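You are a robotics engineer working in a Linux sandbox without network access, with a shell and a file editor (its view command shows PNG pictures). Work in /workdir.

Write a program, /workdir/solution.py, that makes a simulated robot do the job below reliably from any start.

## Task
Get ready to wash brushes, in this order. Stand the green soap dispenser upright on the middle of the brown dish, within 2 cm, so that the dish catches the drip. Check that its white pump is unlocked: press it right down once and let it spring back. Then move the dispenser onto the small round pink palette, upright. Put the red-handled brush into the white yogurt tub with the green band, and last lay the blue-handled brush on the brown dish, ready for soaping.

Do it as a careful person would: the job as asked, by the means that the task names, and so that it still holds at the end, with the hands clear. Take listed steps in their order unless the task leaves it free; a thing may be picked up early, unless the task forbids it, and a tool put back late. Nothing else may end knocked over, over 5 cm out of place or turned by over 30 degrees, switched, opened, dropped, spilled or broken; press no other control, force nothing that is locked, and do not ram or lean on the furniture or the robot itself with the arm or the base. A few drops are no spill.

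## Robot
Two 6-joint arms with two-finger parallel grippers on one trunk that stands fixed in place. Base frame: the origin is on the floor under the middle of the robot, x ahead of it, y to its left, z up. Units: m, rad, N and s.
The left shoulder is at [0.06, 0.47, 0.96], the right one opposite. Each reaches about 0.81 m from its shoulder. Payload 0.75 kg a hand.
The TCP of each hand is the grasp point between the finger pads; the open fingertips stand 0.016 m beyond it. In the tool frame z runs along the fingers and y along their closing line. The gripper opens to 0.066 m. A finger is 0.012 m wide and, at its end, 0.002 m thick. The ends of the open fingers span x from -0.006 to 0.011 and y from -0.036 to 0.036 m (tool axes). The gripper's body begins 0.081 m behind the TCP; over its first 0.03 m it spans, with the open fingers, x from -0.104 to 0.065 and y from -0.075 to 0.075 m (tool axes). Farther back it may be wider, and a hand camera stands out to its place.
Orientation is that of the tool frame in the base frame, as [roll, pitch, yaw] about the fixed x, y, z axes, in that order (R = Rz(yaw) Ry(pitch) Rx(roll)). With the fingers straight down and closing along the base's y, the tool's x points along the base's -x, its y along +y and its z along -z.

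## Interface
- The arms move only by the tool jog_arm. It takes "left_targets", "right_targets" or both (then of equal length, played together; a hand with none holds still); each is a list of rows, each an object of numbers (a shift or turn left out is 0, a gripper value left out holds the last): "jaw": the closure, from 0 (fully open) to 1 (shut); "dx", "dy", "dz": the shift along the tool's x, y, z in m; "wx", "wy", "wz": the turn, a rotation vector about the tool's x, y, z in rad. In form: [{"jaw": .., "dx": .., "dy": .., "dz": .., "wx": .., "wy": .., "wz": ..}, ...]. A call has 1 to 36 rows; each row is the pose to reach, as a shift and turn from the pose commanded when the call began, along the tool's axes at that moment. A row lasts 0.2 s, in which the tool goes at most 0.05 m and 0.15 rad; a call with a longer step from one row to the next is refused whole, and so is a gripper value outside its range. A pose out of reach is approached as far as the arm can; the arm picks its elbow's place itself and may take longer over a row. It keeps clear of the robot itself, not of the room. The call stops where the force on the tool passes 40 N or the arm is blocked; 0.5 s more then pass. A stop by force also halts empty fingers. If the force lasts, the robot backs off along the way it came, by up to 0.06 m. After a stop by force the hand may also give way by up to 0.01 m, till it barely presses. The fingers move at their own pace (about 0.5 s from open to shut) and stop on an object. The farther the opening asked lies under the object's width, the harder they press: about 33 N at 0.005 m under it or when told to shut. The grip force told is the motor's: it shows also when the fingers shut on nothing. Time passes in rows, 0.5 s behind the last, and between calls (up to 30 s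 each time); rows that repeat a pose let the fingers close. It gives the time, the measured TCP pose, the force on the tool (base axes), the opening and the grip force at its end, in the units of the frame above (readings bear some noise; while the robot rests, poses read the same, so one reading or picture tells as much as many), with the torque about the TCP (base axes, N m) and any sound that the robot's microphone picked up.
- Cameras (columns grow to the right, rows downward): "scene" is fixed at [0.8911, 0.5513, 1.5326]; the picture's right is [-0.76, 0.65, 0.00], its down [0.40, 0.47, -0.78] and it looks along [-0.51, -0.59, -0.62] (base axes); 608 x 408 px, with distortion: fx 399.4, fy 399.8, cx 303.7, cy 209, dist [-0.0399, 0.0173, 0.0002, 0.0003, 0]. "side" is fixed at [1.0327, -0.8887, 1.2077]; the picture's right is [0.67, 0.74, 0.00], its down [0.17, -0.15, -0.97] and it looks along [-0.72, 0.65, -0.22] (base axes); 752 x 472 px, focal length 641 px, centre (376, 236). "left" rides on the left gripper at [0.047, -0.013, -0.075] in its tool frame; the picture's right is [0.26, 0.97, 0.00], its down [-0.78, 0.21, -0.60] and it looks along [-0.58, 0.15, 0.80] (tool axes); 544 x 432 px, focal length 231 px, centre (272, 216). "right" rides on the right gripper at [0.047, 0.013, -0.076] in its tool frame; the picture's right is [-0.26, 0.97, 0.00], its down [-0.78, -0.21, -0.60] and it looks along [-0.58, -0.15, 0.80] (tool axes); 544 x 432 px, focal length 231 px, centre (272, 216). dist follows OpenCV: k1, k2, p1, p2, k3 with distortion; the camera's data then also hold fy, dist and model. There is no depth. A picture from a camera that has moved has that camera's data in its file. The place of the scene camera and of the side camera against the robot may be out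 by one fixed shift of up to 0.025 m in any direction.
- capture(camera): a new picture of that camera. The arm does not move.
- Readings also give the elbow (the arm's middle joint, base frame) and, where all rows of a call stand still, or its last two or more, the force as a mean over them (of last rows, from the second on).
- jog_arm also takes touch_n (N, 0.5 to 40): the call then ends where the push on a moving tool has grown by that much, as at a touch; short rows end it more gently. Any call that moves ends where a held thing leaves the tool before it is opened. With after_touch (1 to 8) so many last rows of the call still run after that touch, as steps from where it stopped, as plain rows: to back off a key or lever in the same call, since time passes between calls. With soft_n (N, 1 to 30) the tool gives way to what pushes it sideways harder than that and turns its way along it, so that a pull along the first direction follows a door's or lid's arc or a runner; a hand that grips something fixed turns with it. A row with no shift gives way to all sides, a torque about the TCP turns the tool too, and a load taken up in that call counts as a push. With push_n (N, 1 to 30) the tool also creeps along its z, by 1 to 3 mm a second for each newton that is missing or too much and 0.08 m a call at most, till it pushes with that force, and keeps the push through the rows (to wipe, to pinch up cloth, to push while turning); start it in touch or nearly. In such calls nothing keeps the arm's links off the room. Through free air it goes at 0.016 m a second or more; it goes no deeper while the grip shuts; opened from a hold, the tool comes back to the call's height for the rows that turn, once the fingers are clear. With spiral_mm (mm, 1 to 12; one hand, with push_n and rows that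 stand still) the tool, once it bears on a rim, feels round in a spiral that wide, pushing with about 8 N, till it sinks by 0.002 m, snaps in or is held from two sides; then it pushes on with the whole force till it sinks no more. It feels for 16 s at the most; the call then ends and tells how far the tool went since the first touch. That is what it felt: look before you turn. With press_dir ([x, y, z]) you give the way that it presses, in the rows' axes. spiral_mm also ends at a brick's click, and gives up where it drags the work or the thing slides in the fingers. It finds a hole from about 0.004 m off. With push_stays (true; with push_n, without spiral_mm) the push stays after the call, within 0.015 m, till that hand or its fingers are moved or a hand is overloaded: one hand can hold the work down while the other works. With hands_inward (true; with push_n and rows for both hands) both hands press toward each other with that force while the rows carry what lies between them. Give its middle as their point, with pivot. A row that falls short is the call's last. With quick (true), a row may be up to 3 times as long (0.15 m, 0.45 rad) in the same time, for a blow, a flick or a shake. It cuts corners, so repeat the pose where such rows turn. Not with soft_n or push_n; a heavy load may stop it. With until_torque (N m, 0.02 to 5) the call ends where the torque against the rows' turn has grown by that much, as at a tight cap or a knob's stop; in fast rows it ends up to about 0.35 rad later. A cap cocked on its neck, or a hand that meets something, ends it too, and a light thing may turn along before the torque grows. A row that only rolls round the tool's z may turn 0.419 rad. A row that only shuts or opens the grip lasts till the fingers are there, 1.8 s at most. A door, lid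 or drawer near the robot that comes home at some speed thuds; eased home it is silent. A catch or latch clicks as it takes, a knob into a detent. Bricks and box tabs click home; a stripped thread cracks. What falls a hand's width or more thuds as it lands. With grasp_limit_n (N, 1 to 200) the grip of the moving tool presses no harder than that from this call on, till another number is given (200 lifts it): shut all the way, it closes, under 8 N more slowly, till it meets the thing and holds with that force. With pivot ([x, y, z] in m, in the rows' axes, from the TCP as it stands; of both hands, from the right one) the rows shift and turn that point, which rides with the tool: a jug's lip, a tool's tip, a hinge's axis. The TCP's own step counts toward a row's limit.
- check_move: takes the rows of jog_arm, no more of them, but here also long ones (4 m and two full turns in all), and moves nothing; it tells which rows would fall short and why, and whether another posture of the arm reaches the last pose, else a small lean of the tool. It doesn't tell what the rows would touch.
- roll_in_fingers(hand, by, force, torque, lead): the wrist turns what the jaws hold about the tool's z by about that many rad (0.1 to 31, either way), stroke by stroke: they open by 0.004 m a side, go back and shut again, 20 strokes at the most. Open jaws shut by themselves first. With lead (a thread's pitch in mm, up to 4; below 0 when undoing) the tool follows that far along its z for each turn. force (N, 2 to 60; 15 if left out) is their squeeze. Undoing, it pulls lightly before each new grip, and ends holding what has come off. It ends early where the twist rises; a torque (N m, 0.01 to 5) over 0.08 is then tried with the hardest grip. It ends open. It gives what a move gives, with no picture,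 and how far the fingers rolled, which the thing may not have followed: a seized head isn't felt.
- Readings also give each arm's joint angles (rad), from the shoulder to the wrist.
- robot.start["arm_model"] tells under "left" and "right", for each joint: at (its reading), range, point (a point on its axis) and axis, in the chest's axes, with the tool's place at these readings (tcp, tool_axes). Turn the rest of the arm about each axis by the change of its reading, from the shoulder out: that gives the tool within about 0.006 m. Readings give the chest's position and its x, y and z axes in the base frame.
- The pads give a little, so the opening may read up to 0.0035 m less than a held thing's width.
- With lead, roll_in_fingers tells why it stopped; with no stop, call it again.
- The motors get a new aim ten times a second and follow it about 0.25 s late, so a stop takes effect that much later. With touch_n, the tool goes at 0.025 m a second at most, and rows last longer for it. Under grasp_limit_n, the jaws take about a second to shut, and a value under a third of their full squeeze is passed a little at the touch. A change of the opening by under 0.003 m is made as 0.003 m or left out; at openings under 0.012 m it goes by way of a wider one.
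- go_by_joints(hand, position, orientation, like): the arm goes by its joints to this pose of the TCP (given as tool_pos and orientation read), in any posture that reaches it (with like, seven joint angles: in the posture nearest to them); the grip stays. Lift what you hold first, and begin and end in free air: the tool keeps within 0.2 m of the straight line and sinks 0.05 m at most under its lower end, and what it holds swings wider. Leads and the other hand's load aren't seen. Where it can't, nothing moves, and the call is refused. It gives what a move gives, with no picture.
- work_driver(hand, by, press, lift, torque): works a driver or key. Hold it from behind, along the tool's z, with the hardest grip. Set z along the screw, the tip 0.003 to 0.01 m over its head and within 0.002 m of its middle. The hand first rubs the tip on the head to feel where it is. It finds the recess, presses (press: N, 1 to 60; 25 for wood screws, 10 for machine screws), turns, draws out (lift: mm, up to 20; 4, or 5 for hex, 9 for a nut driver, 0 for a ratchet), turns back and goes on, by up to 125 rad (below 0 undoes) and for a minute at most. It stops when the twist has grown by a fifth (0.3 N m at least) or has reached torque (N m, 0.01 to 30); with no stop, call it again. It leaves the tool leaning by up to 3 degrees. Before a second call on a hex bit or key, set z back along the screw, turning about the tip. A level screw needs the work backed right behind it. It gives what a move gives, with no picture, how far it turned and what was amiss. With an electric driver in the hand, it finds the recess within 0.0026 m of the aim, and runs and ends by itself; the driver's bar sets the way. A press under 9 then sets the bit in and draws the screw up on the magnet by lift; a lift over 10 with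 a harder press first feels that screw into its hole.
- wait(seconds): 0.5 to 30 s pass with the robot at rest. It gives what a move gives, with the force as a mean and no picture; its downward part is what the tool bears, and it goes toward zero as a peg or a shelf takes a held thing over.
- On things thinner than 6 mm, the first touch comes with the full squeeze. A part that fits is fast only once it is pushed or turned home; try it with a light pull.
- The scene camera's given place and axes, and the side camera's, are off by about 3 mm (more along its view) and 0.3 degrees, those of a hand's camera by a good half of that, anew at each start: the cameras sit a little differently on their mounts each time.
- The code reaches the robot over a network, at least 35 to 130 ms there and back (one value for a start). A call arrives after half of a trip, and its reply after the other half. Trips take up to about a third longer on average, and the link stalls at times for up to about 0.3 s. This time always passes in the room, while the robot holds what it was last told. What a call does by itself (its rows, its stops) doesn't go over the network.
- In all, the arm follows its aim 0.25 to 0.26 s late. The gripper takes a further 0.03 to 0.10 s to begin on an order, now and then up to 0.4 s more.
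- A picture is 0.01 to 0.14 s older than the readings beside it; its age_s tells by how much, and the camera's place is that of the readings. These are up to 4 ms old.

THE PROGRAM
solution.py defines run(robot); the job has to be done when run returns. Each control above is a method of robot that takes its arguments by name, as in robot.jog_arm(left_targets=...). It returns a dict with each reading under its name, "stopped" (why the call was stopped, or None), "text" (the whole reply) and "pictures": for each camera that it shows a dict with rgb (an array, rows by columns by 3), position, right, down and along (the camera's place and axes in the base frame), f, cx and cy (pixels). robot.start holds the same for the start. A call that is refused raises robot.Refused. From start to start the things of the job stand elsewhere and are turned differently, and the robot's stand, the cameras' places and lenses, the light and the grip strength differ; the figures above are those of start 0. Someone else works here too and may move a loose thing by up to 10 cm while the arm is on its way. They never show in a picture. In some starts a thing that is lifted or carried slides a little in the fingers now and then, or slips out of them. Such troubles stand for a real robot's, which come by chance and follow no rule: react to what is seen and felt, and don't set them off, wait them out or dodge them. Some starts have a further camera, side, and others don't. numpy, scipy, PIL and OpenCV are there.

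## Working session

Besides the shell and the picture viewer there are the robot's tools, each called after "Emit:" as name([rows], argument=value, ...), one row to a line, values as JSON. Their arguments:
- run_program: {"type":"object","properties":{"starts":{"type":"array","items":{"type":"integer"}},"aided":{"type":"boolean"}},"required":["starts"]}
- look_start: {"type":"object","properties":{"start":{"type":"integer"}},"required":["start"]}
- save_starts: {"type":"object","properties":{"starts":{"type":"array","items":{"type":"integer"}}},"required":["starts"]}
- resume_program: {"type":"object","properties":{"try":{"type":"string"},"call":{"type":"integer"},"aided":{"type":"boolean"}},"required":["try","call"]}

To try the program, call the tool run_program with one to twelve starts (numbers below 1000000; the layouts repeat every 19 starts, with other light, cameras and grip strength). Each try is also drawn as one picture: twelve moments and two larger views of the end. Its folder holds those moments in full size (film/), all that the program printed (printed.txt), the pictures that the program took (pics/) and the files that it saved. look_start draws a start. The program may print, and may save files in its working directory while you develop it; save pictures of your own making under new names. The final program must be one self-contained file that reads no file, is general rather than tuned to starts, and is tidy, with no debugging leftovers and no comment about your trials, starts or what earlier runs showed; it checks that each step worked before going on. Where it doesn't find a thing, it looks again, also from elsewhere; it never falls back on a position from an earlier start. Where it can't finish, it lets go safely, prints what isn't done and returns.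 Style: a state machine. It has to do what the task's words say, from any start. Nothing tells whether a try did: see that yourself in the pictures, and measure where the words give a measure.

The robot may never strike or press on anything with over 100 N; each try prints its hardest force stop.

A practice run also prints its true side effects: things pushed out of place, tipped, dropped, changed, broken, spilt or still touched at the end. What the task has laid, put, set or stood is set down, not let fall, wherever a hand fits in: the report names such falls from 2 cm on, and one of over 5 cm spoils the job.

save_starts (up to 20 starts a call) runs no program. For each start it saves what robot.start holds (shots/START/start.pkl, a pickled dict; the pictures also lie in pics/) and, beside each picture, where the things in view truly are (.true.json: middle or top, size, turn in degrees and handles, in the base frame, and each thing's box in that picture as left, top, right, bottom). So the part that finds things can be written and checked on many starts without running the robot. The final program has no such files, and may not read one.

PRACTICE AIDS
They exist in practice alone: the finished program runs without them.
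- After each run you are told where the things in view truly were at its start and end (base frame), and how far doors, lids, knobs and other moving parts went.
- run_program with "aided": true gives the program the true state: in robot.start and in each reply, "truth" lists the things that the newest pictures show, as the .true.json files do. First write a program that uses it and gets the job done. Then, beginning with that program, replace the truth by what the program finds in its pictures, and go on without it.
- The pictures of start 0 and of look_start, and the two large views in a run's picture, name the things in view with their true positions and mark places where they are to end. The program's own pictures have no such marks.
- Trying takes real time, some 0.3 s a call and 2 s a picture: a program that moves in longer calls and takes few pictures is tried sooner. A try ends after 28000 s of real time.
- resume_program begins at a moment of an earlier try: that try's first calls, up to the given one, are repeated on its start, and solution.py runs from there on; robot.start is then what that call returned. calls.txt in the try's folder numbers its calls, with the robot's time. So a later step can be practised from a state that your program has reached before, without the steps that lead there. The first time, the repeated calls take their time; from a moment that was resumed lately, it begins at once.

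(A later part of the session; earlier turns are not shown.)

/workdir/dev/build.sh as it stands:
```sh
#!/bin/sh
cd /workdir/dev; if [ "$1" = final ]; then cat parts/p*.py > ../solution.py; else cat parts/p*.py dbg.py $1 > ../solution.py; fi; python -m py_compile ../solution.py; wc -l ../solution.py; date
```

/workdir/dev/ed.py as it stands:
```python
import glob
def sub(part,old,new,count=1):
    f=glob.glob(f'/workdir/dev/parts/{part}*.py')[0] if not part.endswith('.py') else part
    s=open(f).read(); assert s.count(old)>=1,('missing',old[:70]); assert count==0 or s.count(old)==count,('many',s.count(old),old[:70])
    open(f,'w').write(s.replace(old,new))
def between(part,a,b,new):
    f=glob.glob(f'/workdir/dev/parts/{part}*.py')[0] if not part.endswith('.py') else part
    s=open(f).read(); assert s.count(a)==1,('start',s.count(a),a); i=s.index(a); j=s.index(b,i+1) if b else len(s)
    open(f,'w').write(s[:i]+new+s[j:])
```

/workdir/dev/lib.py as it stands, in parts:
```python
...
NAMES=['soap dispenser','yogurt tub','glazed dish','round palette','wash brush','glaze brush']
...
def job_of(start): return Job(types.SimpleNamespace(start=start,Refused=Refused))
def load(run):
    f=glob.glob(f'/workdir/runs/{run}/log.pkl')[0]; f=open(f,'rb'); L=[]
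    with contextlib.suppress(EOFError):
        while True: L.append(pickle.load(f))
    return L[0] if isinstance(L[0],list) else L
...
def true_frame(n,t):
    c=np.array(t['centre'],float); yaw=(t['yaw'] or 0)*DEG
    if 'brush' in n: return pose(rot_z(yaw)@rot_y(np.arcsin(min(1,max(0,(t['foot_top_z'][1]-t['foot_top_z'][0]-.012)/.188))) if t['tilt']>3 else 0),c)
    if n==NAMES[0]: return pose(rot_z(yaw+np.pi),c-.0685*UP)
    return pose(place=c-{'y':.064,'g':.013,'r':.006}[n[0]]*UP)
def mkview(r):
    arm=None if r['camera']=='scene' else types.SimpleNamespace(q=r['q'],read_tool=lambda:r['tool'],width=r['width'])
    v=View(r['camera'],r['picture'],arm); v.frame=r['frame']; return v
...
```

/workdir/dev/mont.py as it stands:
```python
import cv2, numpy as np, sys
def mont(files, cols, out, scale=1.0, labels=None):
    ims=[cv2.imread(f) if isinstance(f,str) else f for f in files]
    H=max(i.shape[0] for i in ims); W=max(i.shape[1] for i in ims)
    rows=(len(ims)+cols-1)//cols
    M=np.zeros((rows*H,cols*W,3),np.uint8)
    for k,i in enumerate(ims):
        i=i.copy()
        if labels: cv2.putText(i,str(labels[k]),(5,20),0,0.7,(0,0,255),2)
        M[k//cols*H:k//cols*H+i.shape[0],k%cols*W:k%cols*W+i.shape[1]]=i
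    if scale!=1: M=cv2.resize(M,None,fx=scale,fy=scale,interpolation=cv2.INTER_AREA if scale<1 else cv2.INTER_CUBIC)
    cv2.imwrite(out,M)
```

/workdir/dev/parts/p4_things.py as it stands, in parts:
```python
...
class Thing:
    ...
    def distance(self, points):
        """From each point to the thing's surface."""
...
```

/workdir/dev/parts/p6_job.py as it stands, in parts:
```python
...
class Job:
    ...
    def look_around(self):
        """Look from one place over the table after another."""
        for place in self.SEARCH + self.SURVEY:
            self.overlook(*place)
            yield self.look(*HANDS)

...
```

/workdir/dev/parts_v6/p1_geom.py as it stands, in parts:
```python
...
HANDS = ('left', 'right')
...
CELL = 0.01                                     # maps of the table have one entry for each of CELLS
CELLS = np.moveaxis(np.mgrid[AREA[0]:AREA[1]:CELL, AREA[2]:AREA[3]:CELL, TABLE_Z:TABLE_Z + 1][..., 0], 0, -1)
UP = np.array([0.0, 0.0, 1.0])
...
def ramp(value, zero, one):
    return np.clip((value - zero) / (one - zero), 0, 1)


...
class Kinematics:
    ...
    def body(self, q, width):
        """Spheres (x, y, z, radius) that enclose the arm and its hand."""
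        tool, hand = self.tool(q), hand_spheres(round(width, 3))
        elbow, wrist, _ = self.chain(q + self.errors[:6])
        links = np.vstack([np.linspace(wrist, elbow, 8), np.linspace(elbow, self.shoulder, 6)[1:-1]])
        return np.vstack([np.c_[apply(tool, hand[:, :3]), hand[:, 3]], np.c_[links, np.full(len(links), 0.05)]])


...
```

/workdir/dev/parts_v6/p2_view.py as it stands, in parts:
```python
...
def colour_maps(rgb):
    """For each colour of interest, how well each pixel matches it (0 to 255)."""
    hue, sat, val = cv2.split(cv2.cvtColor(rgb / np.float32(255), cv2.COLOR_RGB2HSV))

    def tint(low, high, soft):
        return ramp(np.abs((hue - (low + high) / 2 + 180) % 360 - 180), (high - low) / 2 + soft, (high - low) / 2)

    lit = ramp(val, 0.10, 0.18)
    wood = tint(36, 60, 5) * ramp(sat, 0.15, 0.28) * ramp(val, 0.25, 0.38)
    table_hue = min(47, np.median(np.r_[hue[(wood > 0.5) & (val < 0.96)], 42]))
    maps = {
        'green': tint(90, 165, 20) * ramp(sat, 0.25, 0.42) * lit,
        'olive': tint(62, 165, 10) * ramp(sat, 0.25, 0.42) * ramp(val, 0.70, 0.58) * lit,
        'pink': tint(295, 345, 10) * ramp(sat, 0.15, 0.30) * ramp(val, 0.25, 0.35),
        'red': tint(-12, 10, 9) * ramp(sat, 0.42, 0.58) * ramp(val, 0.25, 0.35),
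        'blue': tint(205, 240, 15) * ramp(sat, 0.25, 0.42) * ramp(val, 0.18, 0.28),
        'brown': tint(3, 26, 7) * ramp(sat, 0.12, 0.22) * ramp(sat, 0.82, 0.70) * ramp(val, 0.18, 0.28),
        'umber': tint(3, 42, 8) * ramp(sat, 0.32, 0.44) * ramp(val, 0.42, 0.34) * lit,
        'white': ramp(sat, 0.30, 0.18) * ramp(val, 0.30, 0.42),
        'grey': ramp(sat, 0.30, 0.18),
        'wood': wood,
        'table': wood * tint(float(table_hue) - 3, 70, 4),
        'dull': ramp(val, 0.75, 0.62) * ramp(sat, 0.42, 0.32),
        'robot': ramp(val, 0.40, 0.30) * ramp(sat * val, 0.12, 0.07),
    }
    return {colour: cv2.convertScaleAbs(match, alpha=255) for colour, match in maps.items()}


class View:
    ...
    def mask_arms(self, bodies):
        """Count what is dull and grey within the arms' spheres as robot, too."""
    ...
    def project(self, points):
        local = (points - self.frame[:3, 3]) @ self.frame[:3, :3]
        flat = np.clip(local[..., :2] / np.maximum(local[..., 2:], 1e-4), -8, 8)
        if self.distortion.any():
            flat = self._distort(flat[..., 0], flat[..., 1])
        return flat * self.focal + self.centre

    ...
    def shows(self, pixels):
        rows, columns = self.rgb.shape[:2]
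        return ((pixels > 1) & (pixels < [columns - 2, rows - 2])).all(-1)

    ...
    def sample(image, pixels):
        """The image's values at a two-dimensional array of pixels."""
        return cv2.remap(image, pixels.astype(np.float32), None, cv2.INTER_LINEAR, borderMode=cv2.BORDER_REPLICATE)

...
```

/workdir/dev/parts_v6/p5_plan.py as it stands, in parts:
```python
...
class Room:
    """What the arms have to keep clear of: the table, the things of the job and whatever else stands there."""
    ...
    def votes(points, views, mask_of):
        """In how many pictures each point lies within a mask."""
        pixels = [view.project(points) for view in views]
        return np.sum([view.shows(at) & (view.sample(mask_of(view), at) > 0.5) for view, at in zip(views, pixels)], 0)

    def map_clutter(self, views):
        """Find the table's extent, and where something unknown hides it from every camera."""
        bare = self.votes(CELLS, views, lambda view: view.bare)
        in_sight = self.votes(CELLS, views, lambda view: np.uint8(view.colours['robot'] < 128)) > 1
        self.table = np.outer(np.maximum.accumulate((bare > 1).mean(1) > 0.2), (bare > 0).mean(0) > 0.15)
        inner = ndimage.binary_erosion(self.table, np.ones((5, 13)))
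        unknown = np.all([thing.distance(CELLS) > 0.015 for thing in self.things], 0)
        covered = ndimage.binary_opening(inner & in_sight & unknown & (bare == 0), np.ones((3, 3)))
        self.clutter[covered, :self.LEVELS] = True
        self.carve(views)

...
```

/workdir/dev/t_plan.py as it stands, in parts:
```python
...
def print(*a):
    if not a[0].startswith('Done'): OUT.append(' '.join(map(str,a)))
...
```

```bash
cd /workdir/dev; export OMP_NUM_THREADS=1; ls ../shots | tr '\n' ' '; (timeout 560 python mkset.py 027_start8 027_start90 027_start91 027_start92 027_start93 025_start6 > o1 2>&1 & timeout 560 python mkset.py 027_start94 027_start95 027_start96 027_start97 025_start8 026_start47 > o2 2>&1; wait); cat o1 o2
```

```text
0 1 10 11 12 13 14 15 16 17 18 19 2 20 21 22 23 24 25 26 27 28 29 3 30 31 32 33 34 35 36 37 38 39 4 5 6 7 8 9 025_start60 36 
025_start61 38 
025_start62 34 
025_start64 27 
025_start66 23 
027_start88 31 
027_start89 31 
027_start90 27 
027_start91 27 
027_start92 33 
027_start93 30 
025_start82 30 
025_start87 29 
026_start47 36 
027_start94 12 
027_start95 35 
027_start96 28 
027_start97 27 
```

```bash
cd /workdir/dev; export OMP_NUM_THREADS=1; cat > mkcal.py <<'EOF'
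exec(open('lib.py').read())
import os; os.makedirs('cal',exist_ok=True)
for f in sorted(glob.glob('data/*.pkl')):
    D=pickle.load(open(f,'rb')); D['looks']=D['looks'][:4]; pickle.dump(D,open('cal/%03d.pkl'%int(f[14:-4]),'wb'))
EOF
python mkcal.py; ls cal | wc -l; cat >> lib.py <<'EOF'
def calset(pat='*',part=slice(None)):
    for f in sorted(glob.glob(f'/workdir/dev/cal/{pat}.pkl'))[part]:
        D=pickle.load(open(f,'rb')); J=job_of(D['start']); R=[r for l in D['looks'] for r in l['views']]
        for h,a in J.arms.items(): a.kinematics.errors[:]=D['looks'][3]['errors'][h]
        if R[-1]['camera']=='scene': R=R[-1:]+R[1:-1]
        V=[mkview(r) for r in R]
        for v,r in zip(V,R): v.mask_arms([J.arms[h].kinematics.body(*r['qs'][h]) for h in HANDS if h!=v.camera])
        for t,n in zip(J.things,NAMES): t.frame=true_frame(n,D['looks'][3]['truth'][n])
        yield int(f.split('/')[-1][:-4]),J,V,D['looks'][3]['truth']
EOF
cat > k2.py <<'EOF'
exec(open('lib.py').read())
for n,J,V,T in calset(part=slice(int(sys.argv[1]),None,2)):
    out=[];tab=[];flo=[]
    for v in V:
        px=v.project(CELLS); ok=v.shows(px)&(v.sample(v.bare,px)>0); rgb=v.sample(v.rgb,px)/255; ch=rgb.max(-1)-rgb.min(-1)
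        t=ok&(CELLS[...,0]>.36)&(CELLS[...,0]<.75)&(abs(CELLS[...,1])<.45); f=ok&(CELLS[...,0]<.255)
        if t.sum()>50: tab.append(np.percentile(ch[t],[2,20,50]))
        if f.sum()>20: flo.append((v.camera[0],int(f.sum()),round(float(np.percentile(ch[f],95)),2)))
    bare=Room.votes(CELLS,V,lambda v:v.bare)
    print('%3d'%n,np.min(tab,0).round(2),' '.join('%d'%(10*x) for x in (bare>1).mean(1)[:16]),'floor max',max([f[2] for f in flo],default=0),len(flo),flush=True)
EOF
python k2.py 0 > o1 & python k2.py 1 > o2; wait; sort -n o1 o2
```

```text
62
  0 [0.24 0.37 0.43] 0 0 0 0 0 0 0 0 0 0 6 9 9 9 9 8 floor max 0 0
  1 [0.22 0.41 0.47] 0 0 0 0 0 0 0 0 0 0 9 9 9 8 8 9 floor max 0 0
  2 [0.21 0.42 0.53] 0 0 0 0 0 0 0 0 0 0 0 0 0 0 1 10 floor max 0 0
  3 [0.22 0.39 0.47] 0 0 0 0 0 0 0 0 0 0 8 9 9 8 7 7 floor max 0 0
  4 [0.21 0.38 0.47] 0 0 0 0 0 0 0 0 0 1 9 9 9 9 9 8 floor max 0 0
  5 [0.23 0.43 0.52] 0 0 0 0 0 0 0 0 0 1 9 9 9 8 8 8 floor max 0 0
  6 [0.22 0.37 0.45] 0 0 0 0 0 0 0 0 0 0 5 9 8 8 8 7 floor max 0 0
  7 [0.22 0.46 0.52] 0 0 0 0 0 0 0 0 0 0 7 9 9 8 8 7 floor max 0 0
  8 [0.18 0.4  0.45] 0 0 0 0 0 0 0 0 0 0 9 9 9 8 7 7 floor max 0 0
  9 [0.17 0.36 0.49] 0 0 0 0 0 0 0 0 0 5 9 9 9 8 8 8 floor max 0 0
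 10 [0.17 0.33 0.42] 0 0 0 0 0 0 0 0 0 0 8 8 8 6 6 7 floor max 0 0
 11 [0.24 0.4  0.48] 0 0 0 0 0 0 0 0 0 0 9 9 9 9 9 8 floor max 0 0
 12 [0.22 0.37 0.49] 0 0 0 0 0 0 0 0 0 4 9 9 9 8 8 8 floor max 0.11 1
 13 [0.24 0.39 0.47] 0 0 0 0 0 0 0 0 0 0 6 7 7 7 7 6 floor max 0 0
 14 [0.23 0.42 0.49] 0 0 0 0 0 0 0 0 0 0 8 8 8 8 7 7 floor max 0.1 1
 15 [0.18 0.36 0.45] 0 0 0 0 0 0 0 0 0 2 9 9 8 7 7 7 floor max 0 0
 16 [0.21 0.32 0.46] 0 0 0 0 0 0 0 0 0 0 9 9 9 8 8 8 floor max 0 0
 17 [0.24 0.42 0.49] 0 0 0 0 0 0 0 0 0 0 5 9 9 8 8 8 floor max 0.35 1
 18 [0.18 0.37 0.44] 0 0 0 0 0 0 0 0 0 0 5 9 8 8 8 8 floor max 0 0
 20 [0.23 0.43 0.49] 0 0 0 0 0 0 0 0 0 0 9 9 9 8 8 9 floor max 0.11 1
 21 [0.23 0.41 0.5 ] 0 0 0 0 0 0 0 0 0 0 0 0 0 0 0 9 floor max 0 0
 22 [0.19 0.29 0.42] 0 0 0 0 0 0 0 0 0 0 9 9 9 8 7 7 floor max 0 0
 23 [0.23 0.4  0.47] 0 0 0 0 0 0 0 0 0 0 9 9 8 9 8 8 floor max 0 0
 24 [0.23 0.4  0.46] 0 0 0 0 0 0 0 0 0 1 9 9 8 7 7 7 floor max 0 0
 25 [0.24 0.35 0.53] 0 0 0 0 0 0 0 0 0 0 4 9 8 7 7 7 floor max 0 0
 26 [0.23 0.43 0.52] 0 0 0 0 0 0 0 0 0 0 8 9 9 9 9 8 floor max 0 0
 27 [0.24 0.4  0.47] 0 0 0 0 0 0 0 0 0 0 9 9 9 8 7 7 floor max 0 0
 28 [0.22 0.36 0.46] 0 0 0 0 0 0 0 0 0 0 9 9 9 8 8 7 floor max 0 0
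 29 [0.17 0.37 0.44] 0 0 0 0 0 0 0 0 0 2 9 8 8 7 7 7 floor max 0 0
 30 [0.21 0.31 0.45] 0 0 0 0 0 0 0 0 0 0 8 9 9 9 9 8 floor max 0 0
 35 [0.21 0.35 0.49] 0 0 0 0 0 0 0 0 0 3 9 9 9 8 8 9 floor max 0 0
 37 [0.23 0.4  0.45] 0 0 0 0 0 0 0 0 0 0 3 8 8 7 7 7 floor max 0 0
 44 [0.2  0.34 0.48] 0 0 0 0 0 0 0 0 0 0 6 9 8 8 7 7 floor max 0 0
 47 [0.23 0.41 0.5 ] 0 0 0 0 0 0 0 0 0 1 9 9 8 8 8 7 floor max 0 0
 54 [0.2  0.4  0.52] 0 0 0 0 0 0 0 0 0 6 9 9 9 8 8 8 floor max 0 0
 58 [0.21 0.4  0.47] 0 0 0 0 0 0 0 0 0 0 9 9 8 7 7 8 floor max 0 0
 59 [0.23 0.39 0.46] 0 0 0 0 0 0 0 0 0 0 0 0 0 0 0 9 floor max 0 0
 60 [0.19 0.38 0.45] 0 0 0 0 0 0 0 0 0 0 9 9 9 8 8 7 floor max 0 0
 61 [0.2  0.36 0.44] 0 0 0 0 0 0 0 0 0 0 8 9 9 8 8 8 floor max 0 0
 62 [0.22 0.41 0.51] 0 0 0 0 0 0 0 0 0 0 9 9 9 8 7 7 floor max 0 0
 63 [0.24 0.43 0.49] 0 0 0 0 0 0 0 0 0 0 4 9 8 7 7 6 floor max 0 0
 64 [0.19 0.43 0.51] 0 0 0 0 0 0 0 0 0 0 7 9 9 8 7 7 floor max 0.1 1
 65 [0.21 0.4  0.5 ] 0 0 0 0 0 0 0 0 0 1 9 9 9 8 7 7 floor max 0.1 1
 66 [0.21 0.36 0.44] 0 0 0 0 0 0 0 0 0 0 9 9 8 8 8 7 floor max 0 0
 67 [0.24 0.41 0.49] 0 0 0 0 1 0 0 1 1 4 8 8 8 7 7 7 floor max 0.12 2
 68 [0.2  0.39 0.46] 0 0 0 0 0 0 0 0 0 0 8 9 9 9 9 8 floor max 0 0
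 70 [0.22 0.37 0.42] 0 0 0 0 0 0 0 0 0 0 8 8 8 7 7 7 floor max 0 0
 73 [0.22 0.41 0.49] 0 0 0 0 0 0 0 0 0 0 8 9 9 8 8 8 floor max 0 0
 74 [0.23 0.37 0.45] 0 0 0 0 0 0 0 0 0 0 0 9 9 8 8 7 floor max 0 0
 77 [0.25 0.37 0.52] 1 1 1 1 1 2 1 2 2 6 9 9 8 8 8 9 floor max 0.14 2
 82 [0.21 0.38 0.46] 0 0 0 0 0 0 0 0 0 0 6 9 8 8 7 7 floor max 0 0
 87 [0.22 0.41 0.5 ] 0 0 0 0 0 0 0 0 0 0 9 9 9 8 8 7 floor max 0 0
 88 [0.19 0.35 0.44] 0 0 0 0 0 0 0 0 0 0 9 9 9 9 8 9 floor max 0 0
 89 [0.19 0.39 0.43] 0 0 0 0 0 0 0 0 0 1 8 8 8 7 7 6 floor max 0.11 1
 90 [0.24 0.42 0.52] 0 0 0 0 0 0 0 0 0 0 7 7 8 8 7 7 floor max 0 0
 91 [0.23 0.42 0.49] 0 0 0 0 0 0 0 0 0 0 9 9 8 7 7 7 floor max 0 0
 92 [0.23 0.42 0.5 ] 0 0 0 0 0 0 0 0 0 3 9 9 8 8 8 7 floor max 0 0
 93 [0.23 0.37 0.5 ] 0 0 0 0 0 0 0 0 0 0 5 9 9 8 7 7 floor max 0 0
 94 [0.24 0.44 0.56] 1 1 2 2 3 3 4 5 5 6 9 9 8 7 7 7 floor max 0.16 3
 95 [0.23 0.34 0.48] 0 0 0 0 0 0 0 0 0 0 9 9 9 9 8 8 floor max 0 0
 96 [0.22 0.38 0.51] 0 0 0 0 0 0 0 0 0 0 9 9 8 8 8 8 floor max 0 0
 97 [0.24 0.4  0.48] 0 0 0 0 0 0 0 0 0 0 0 0 0 1 4 9 floor max 0.12 1
```

```bash
cd /workdir/dev; export OMP_NUM_THREADS=1; cat > /tmp/e.py <<'EOF'
from ed import *
sub('p2',"'table': wood * tint(float(table_hue) - 3, 70, 4),","'table': wood * tint(float(table_hue) - 3, 70, 4) * ramp(sat * val, 0.13, 0.21),")
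sub('p5',"(bare > 1).mean(1) > 0.2)","(bare > 1).mean(1) > 0.5)")
EOF
PYTHONPATH=. python /tmp/e.py; cat > k3.py <<'EOF'
exec(open('lib.py').read())
ims=[];lab=[]
for n,J,V,T in calset(part=slice(int(sys.argv[1]),None,2)):
    J.room.map_clutter(V); h=J.room.clutter.sum(-1)
    im=cv2.applyColorMap((h*10).astype(np.uint8),cv2.COLORMAP_JET); im[h==0]=200; im[~J.room.table]=60
    for t in J.things: im[t.distance(CELLS+.005*UP)<.002]=(255,0,255)
    if 'string spool' in T: cv2.circle(im,((np.array(T['string spool']['centre'])-CELLS[0,0])[1::-1]/CELL).round().astype(int),6,(0,0,0),1)
    ims.append(cv2.resize(im[::-1,::-1],None,fx=1.5,fy=1.5,interpolation=cv2.INTER_NEAREST)); lab.append(n)
pickle.dump((ims,lab),open(f'/tmp/k3_{sys.argv[1]}.pkl','wb'))
EOF
python k3.py 0 & python k3.py 1; wait; python -c "
import pickle; from mont import mont
a,b=[pickle.load(open(f'/tmp/k3_{k}.pkl','rb')) for k in (0,1)]; mont(a[0]+b[0],8,'/workdir/view/a.png',labels=a[1]+b[1])"
```

```text
(no output)
```

View /workdir/view/a.png

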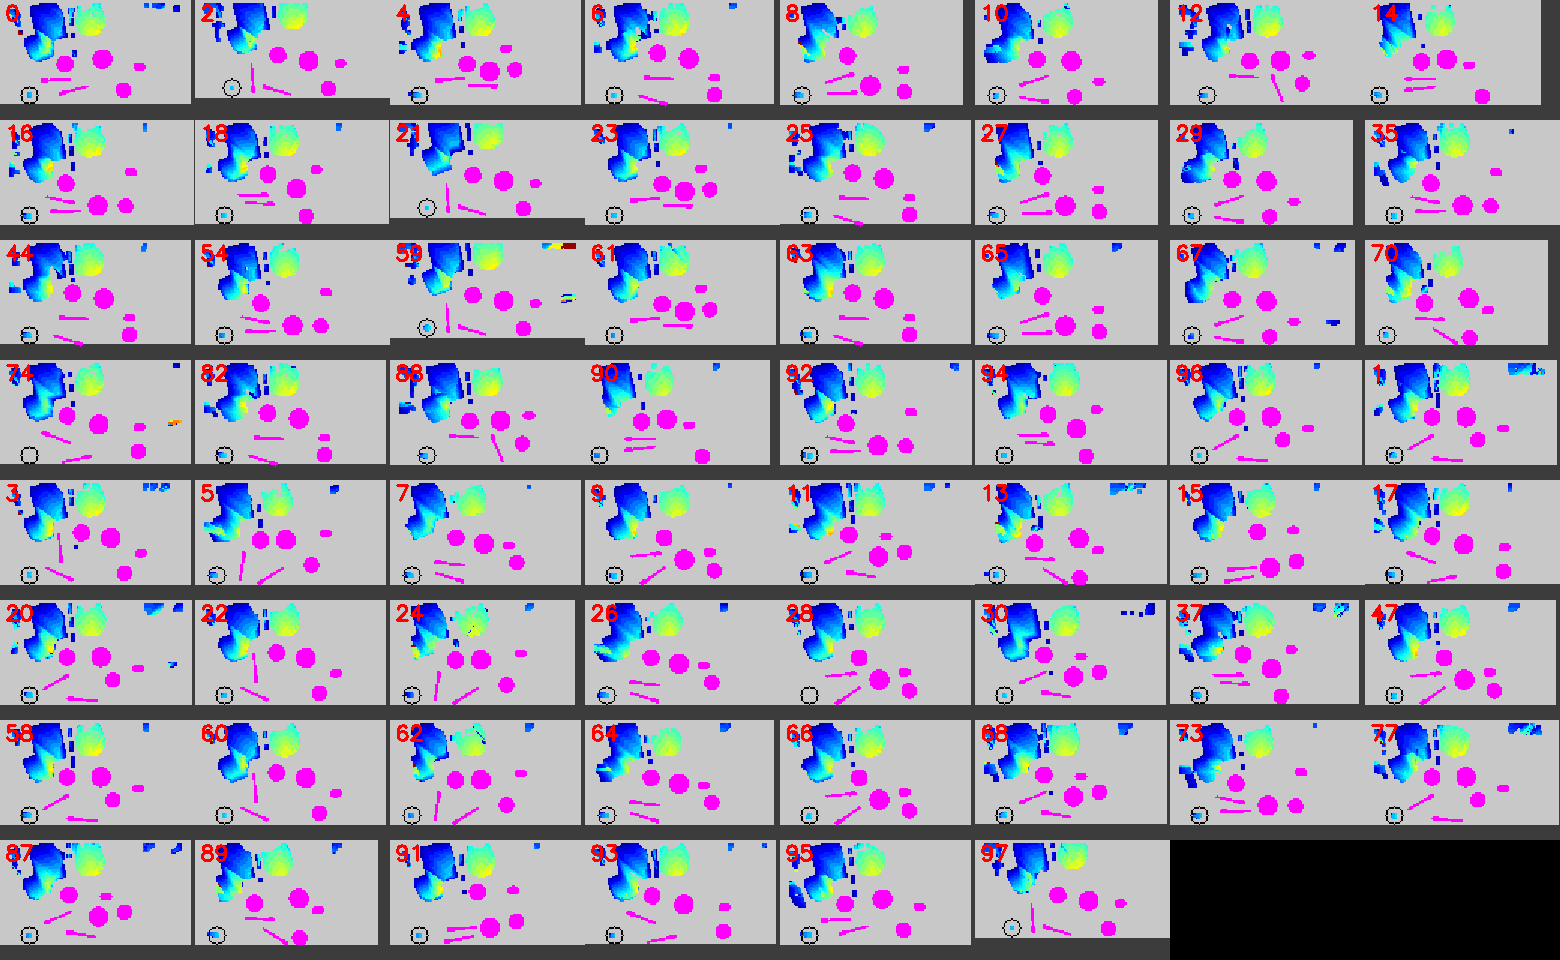

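```bash
cd /workdir/dev; export OMP_NUM_THREADS=1; cat > /tmp/e.py <<'EOF'
from ed import *
sub('p2',"* ramp(sat * val, 0.13, 0.21),","* (1 - dull),")
sub('p2',"        'dull': ramp(val, 0.75, 0.62) * ramp(sat, 0.42, 0.32),","        'dull': dull,")
sub('p2',"    table_hue =","    dull = ramp(val, 0.75, 0.62) * ramp(sat, 0.42, 0.32)\n    table_hue =")
EOF
PYTHONPATH=. python /tmp/e.py; python k3.py 0 & python k3.py 1; wait; python -c "
import pickle; from mont import mont
a,b=[pickle.load(open(f'/tmp/k3_{k}.pkl','rb')) for k in (0,1)]; mont(a[0]+b[0],8,'/workdir/view/a.png',labels=a[1]+b[1])";python k2.py 0 > o1 & python k2.py 1 > o2; wait; sort -n o1 o2 | grep -v "max 0 0"
```

```text
 17 [0.26 0.42 0.49] 0 0 0 0 0 0 0 0 0 0 0 9 9 8 8 8 floor max 0.35 1
```

View /workdir/view/a.png

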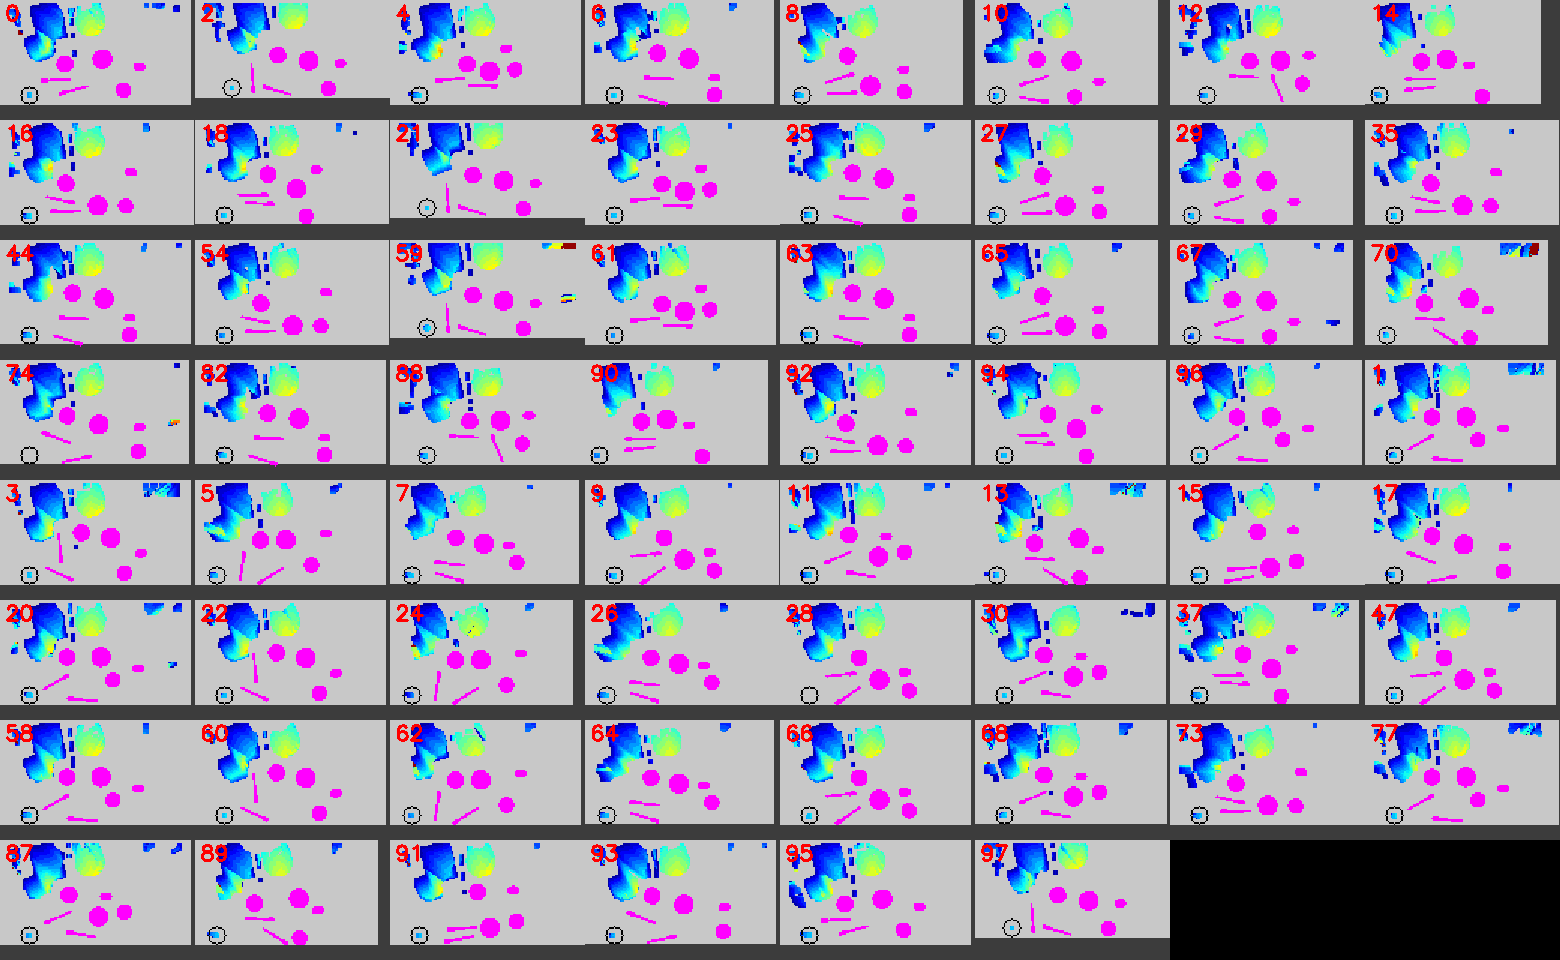

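```bash
cd /workdir/dev; export OMP_NUM_THREADS=1; cat > /tmp/e.py <<'EOF'
from ed import *
sub('p6','''        """Look from one place over the table after another."""
        for place in self.SEARCH + self.SURVEY:
''','''        """Look from one place over the table after another, beginning elsewhere after repeated setbacks."""
        for place in np.roll(self.SEARCH + self.SURVEY, -(self.tries // 3), axis=0):
''')
EOF
PYTHONPATH=. python /tmp/e.py; ./build.sh
```

```text
1945 ../solution.py
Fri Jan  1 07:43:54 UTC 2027
```

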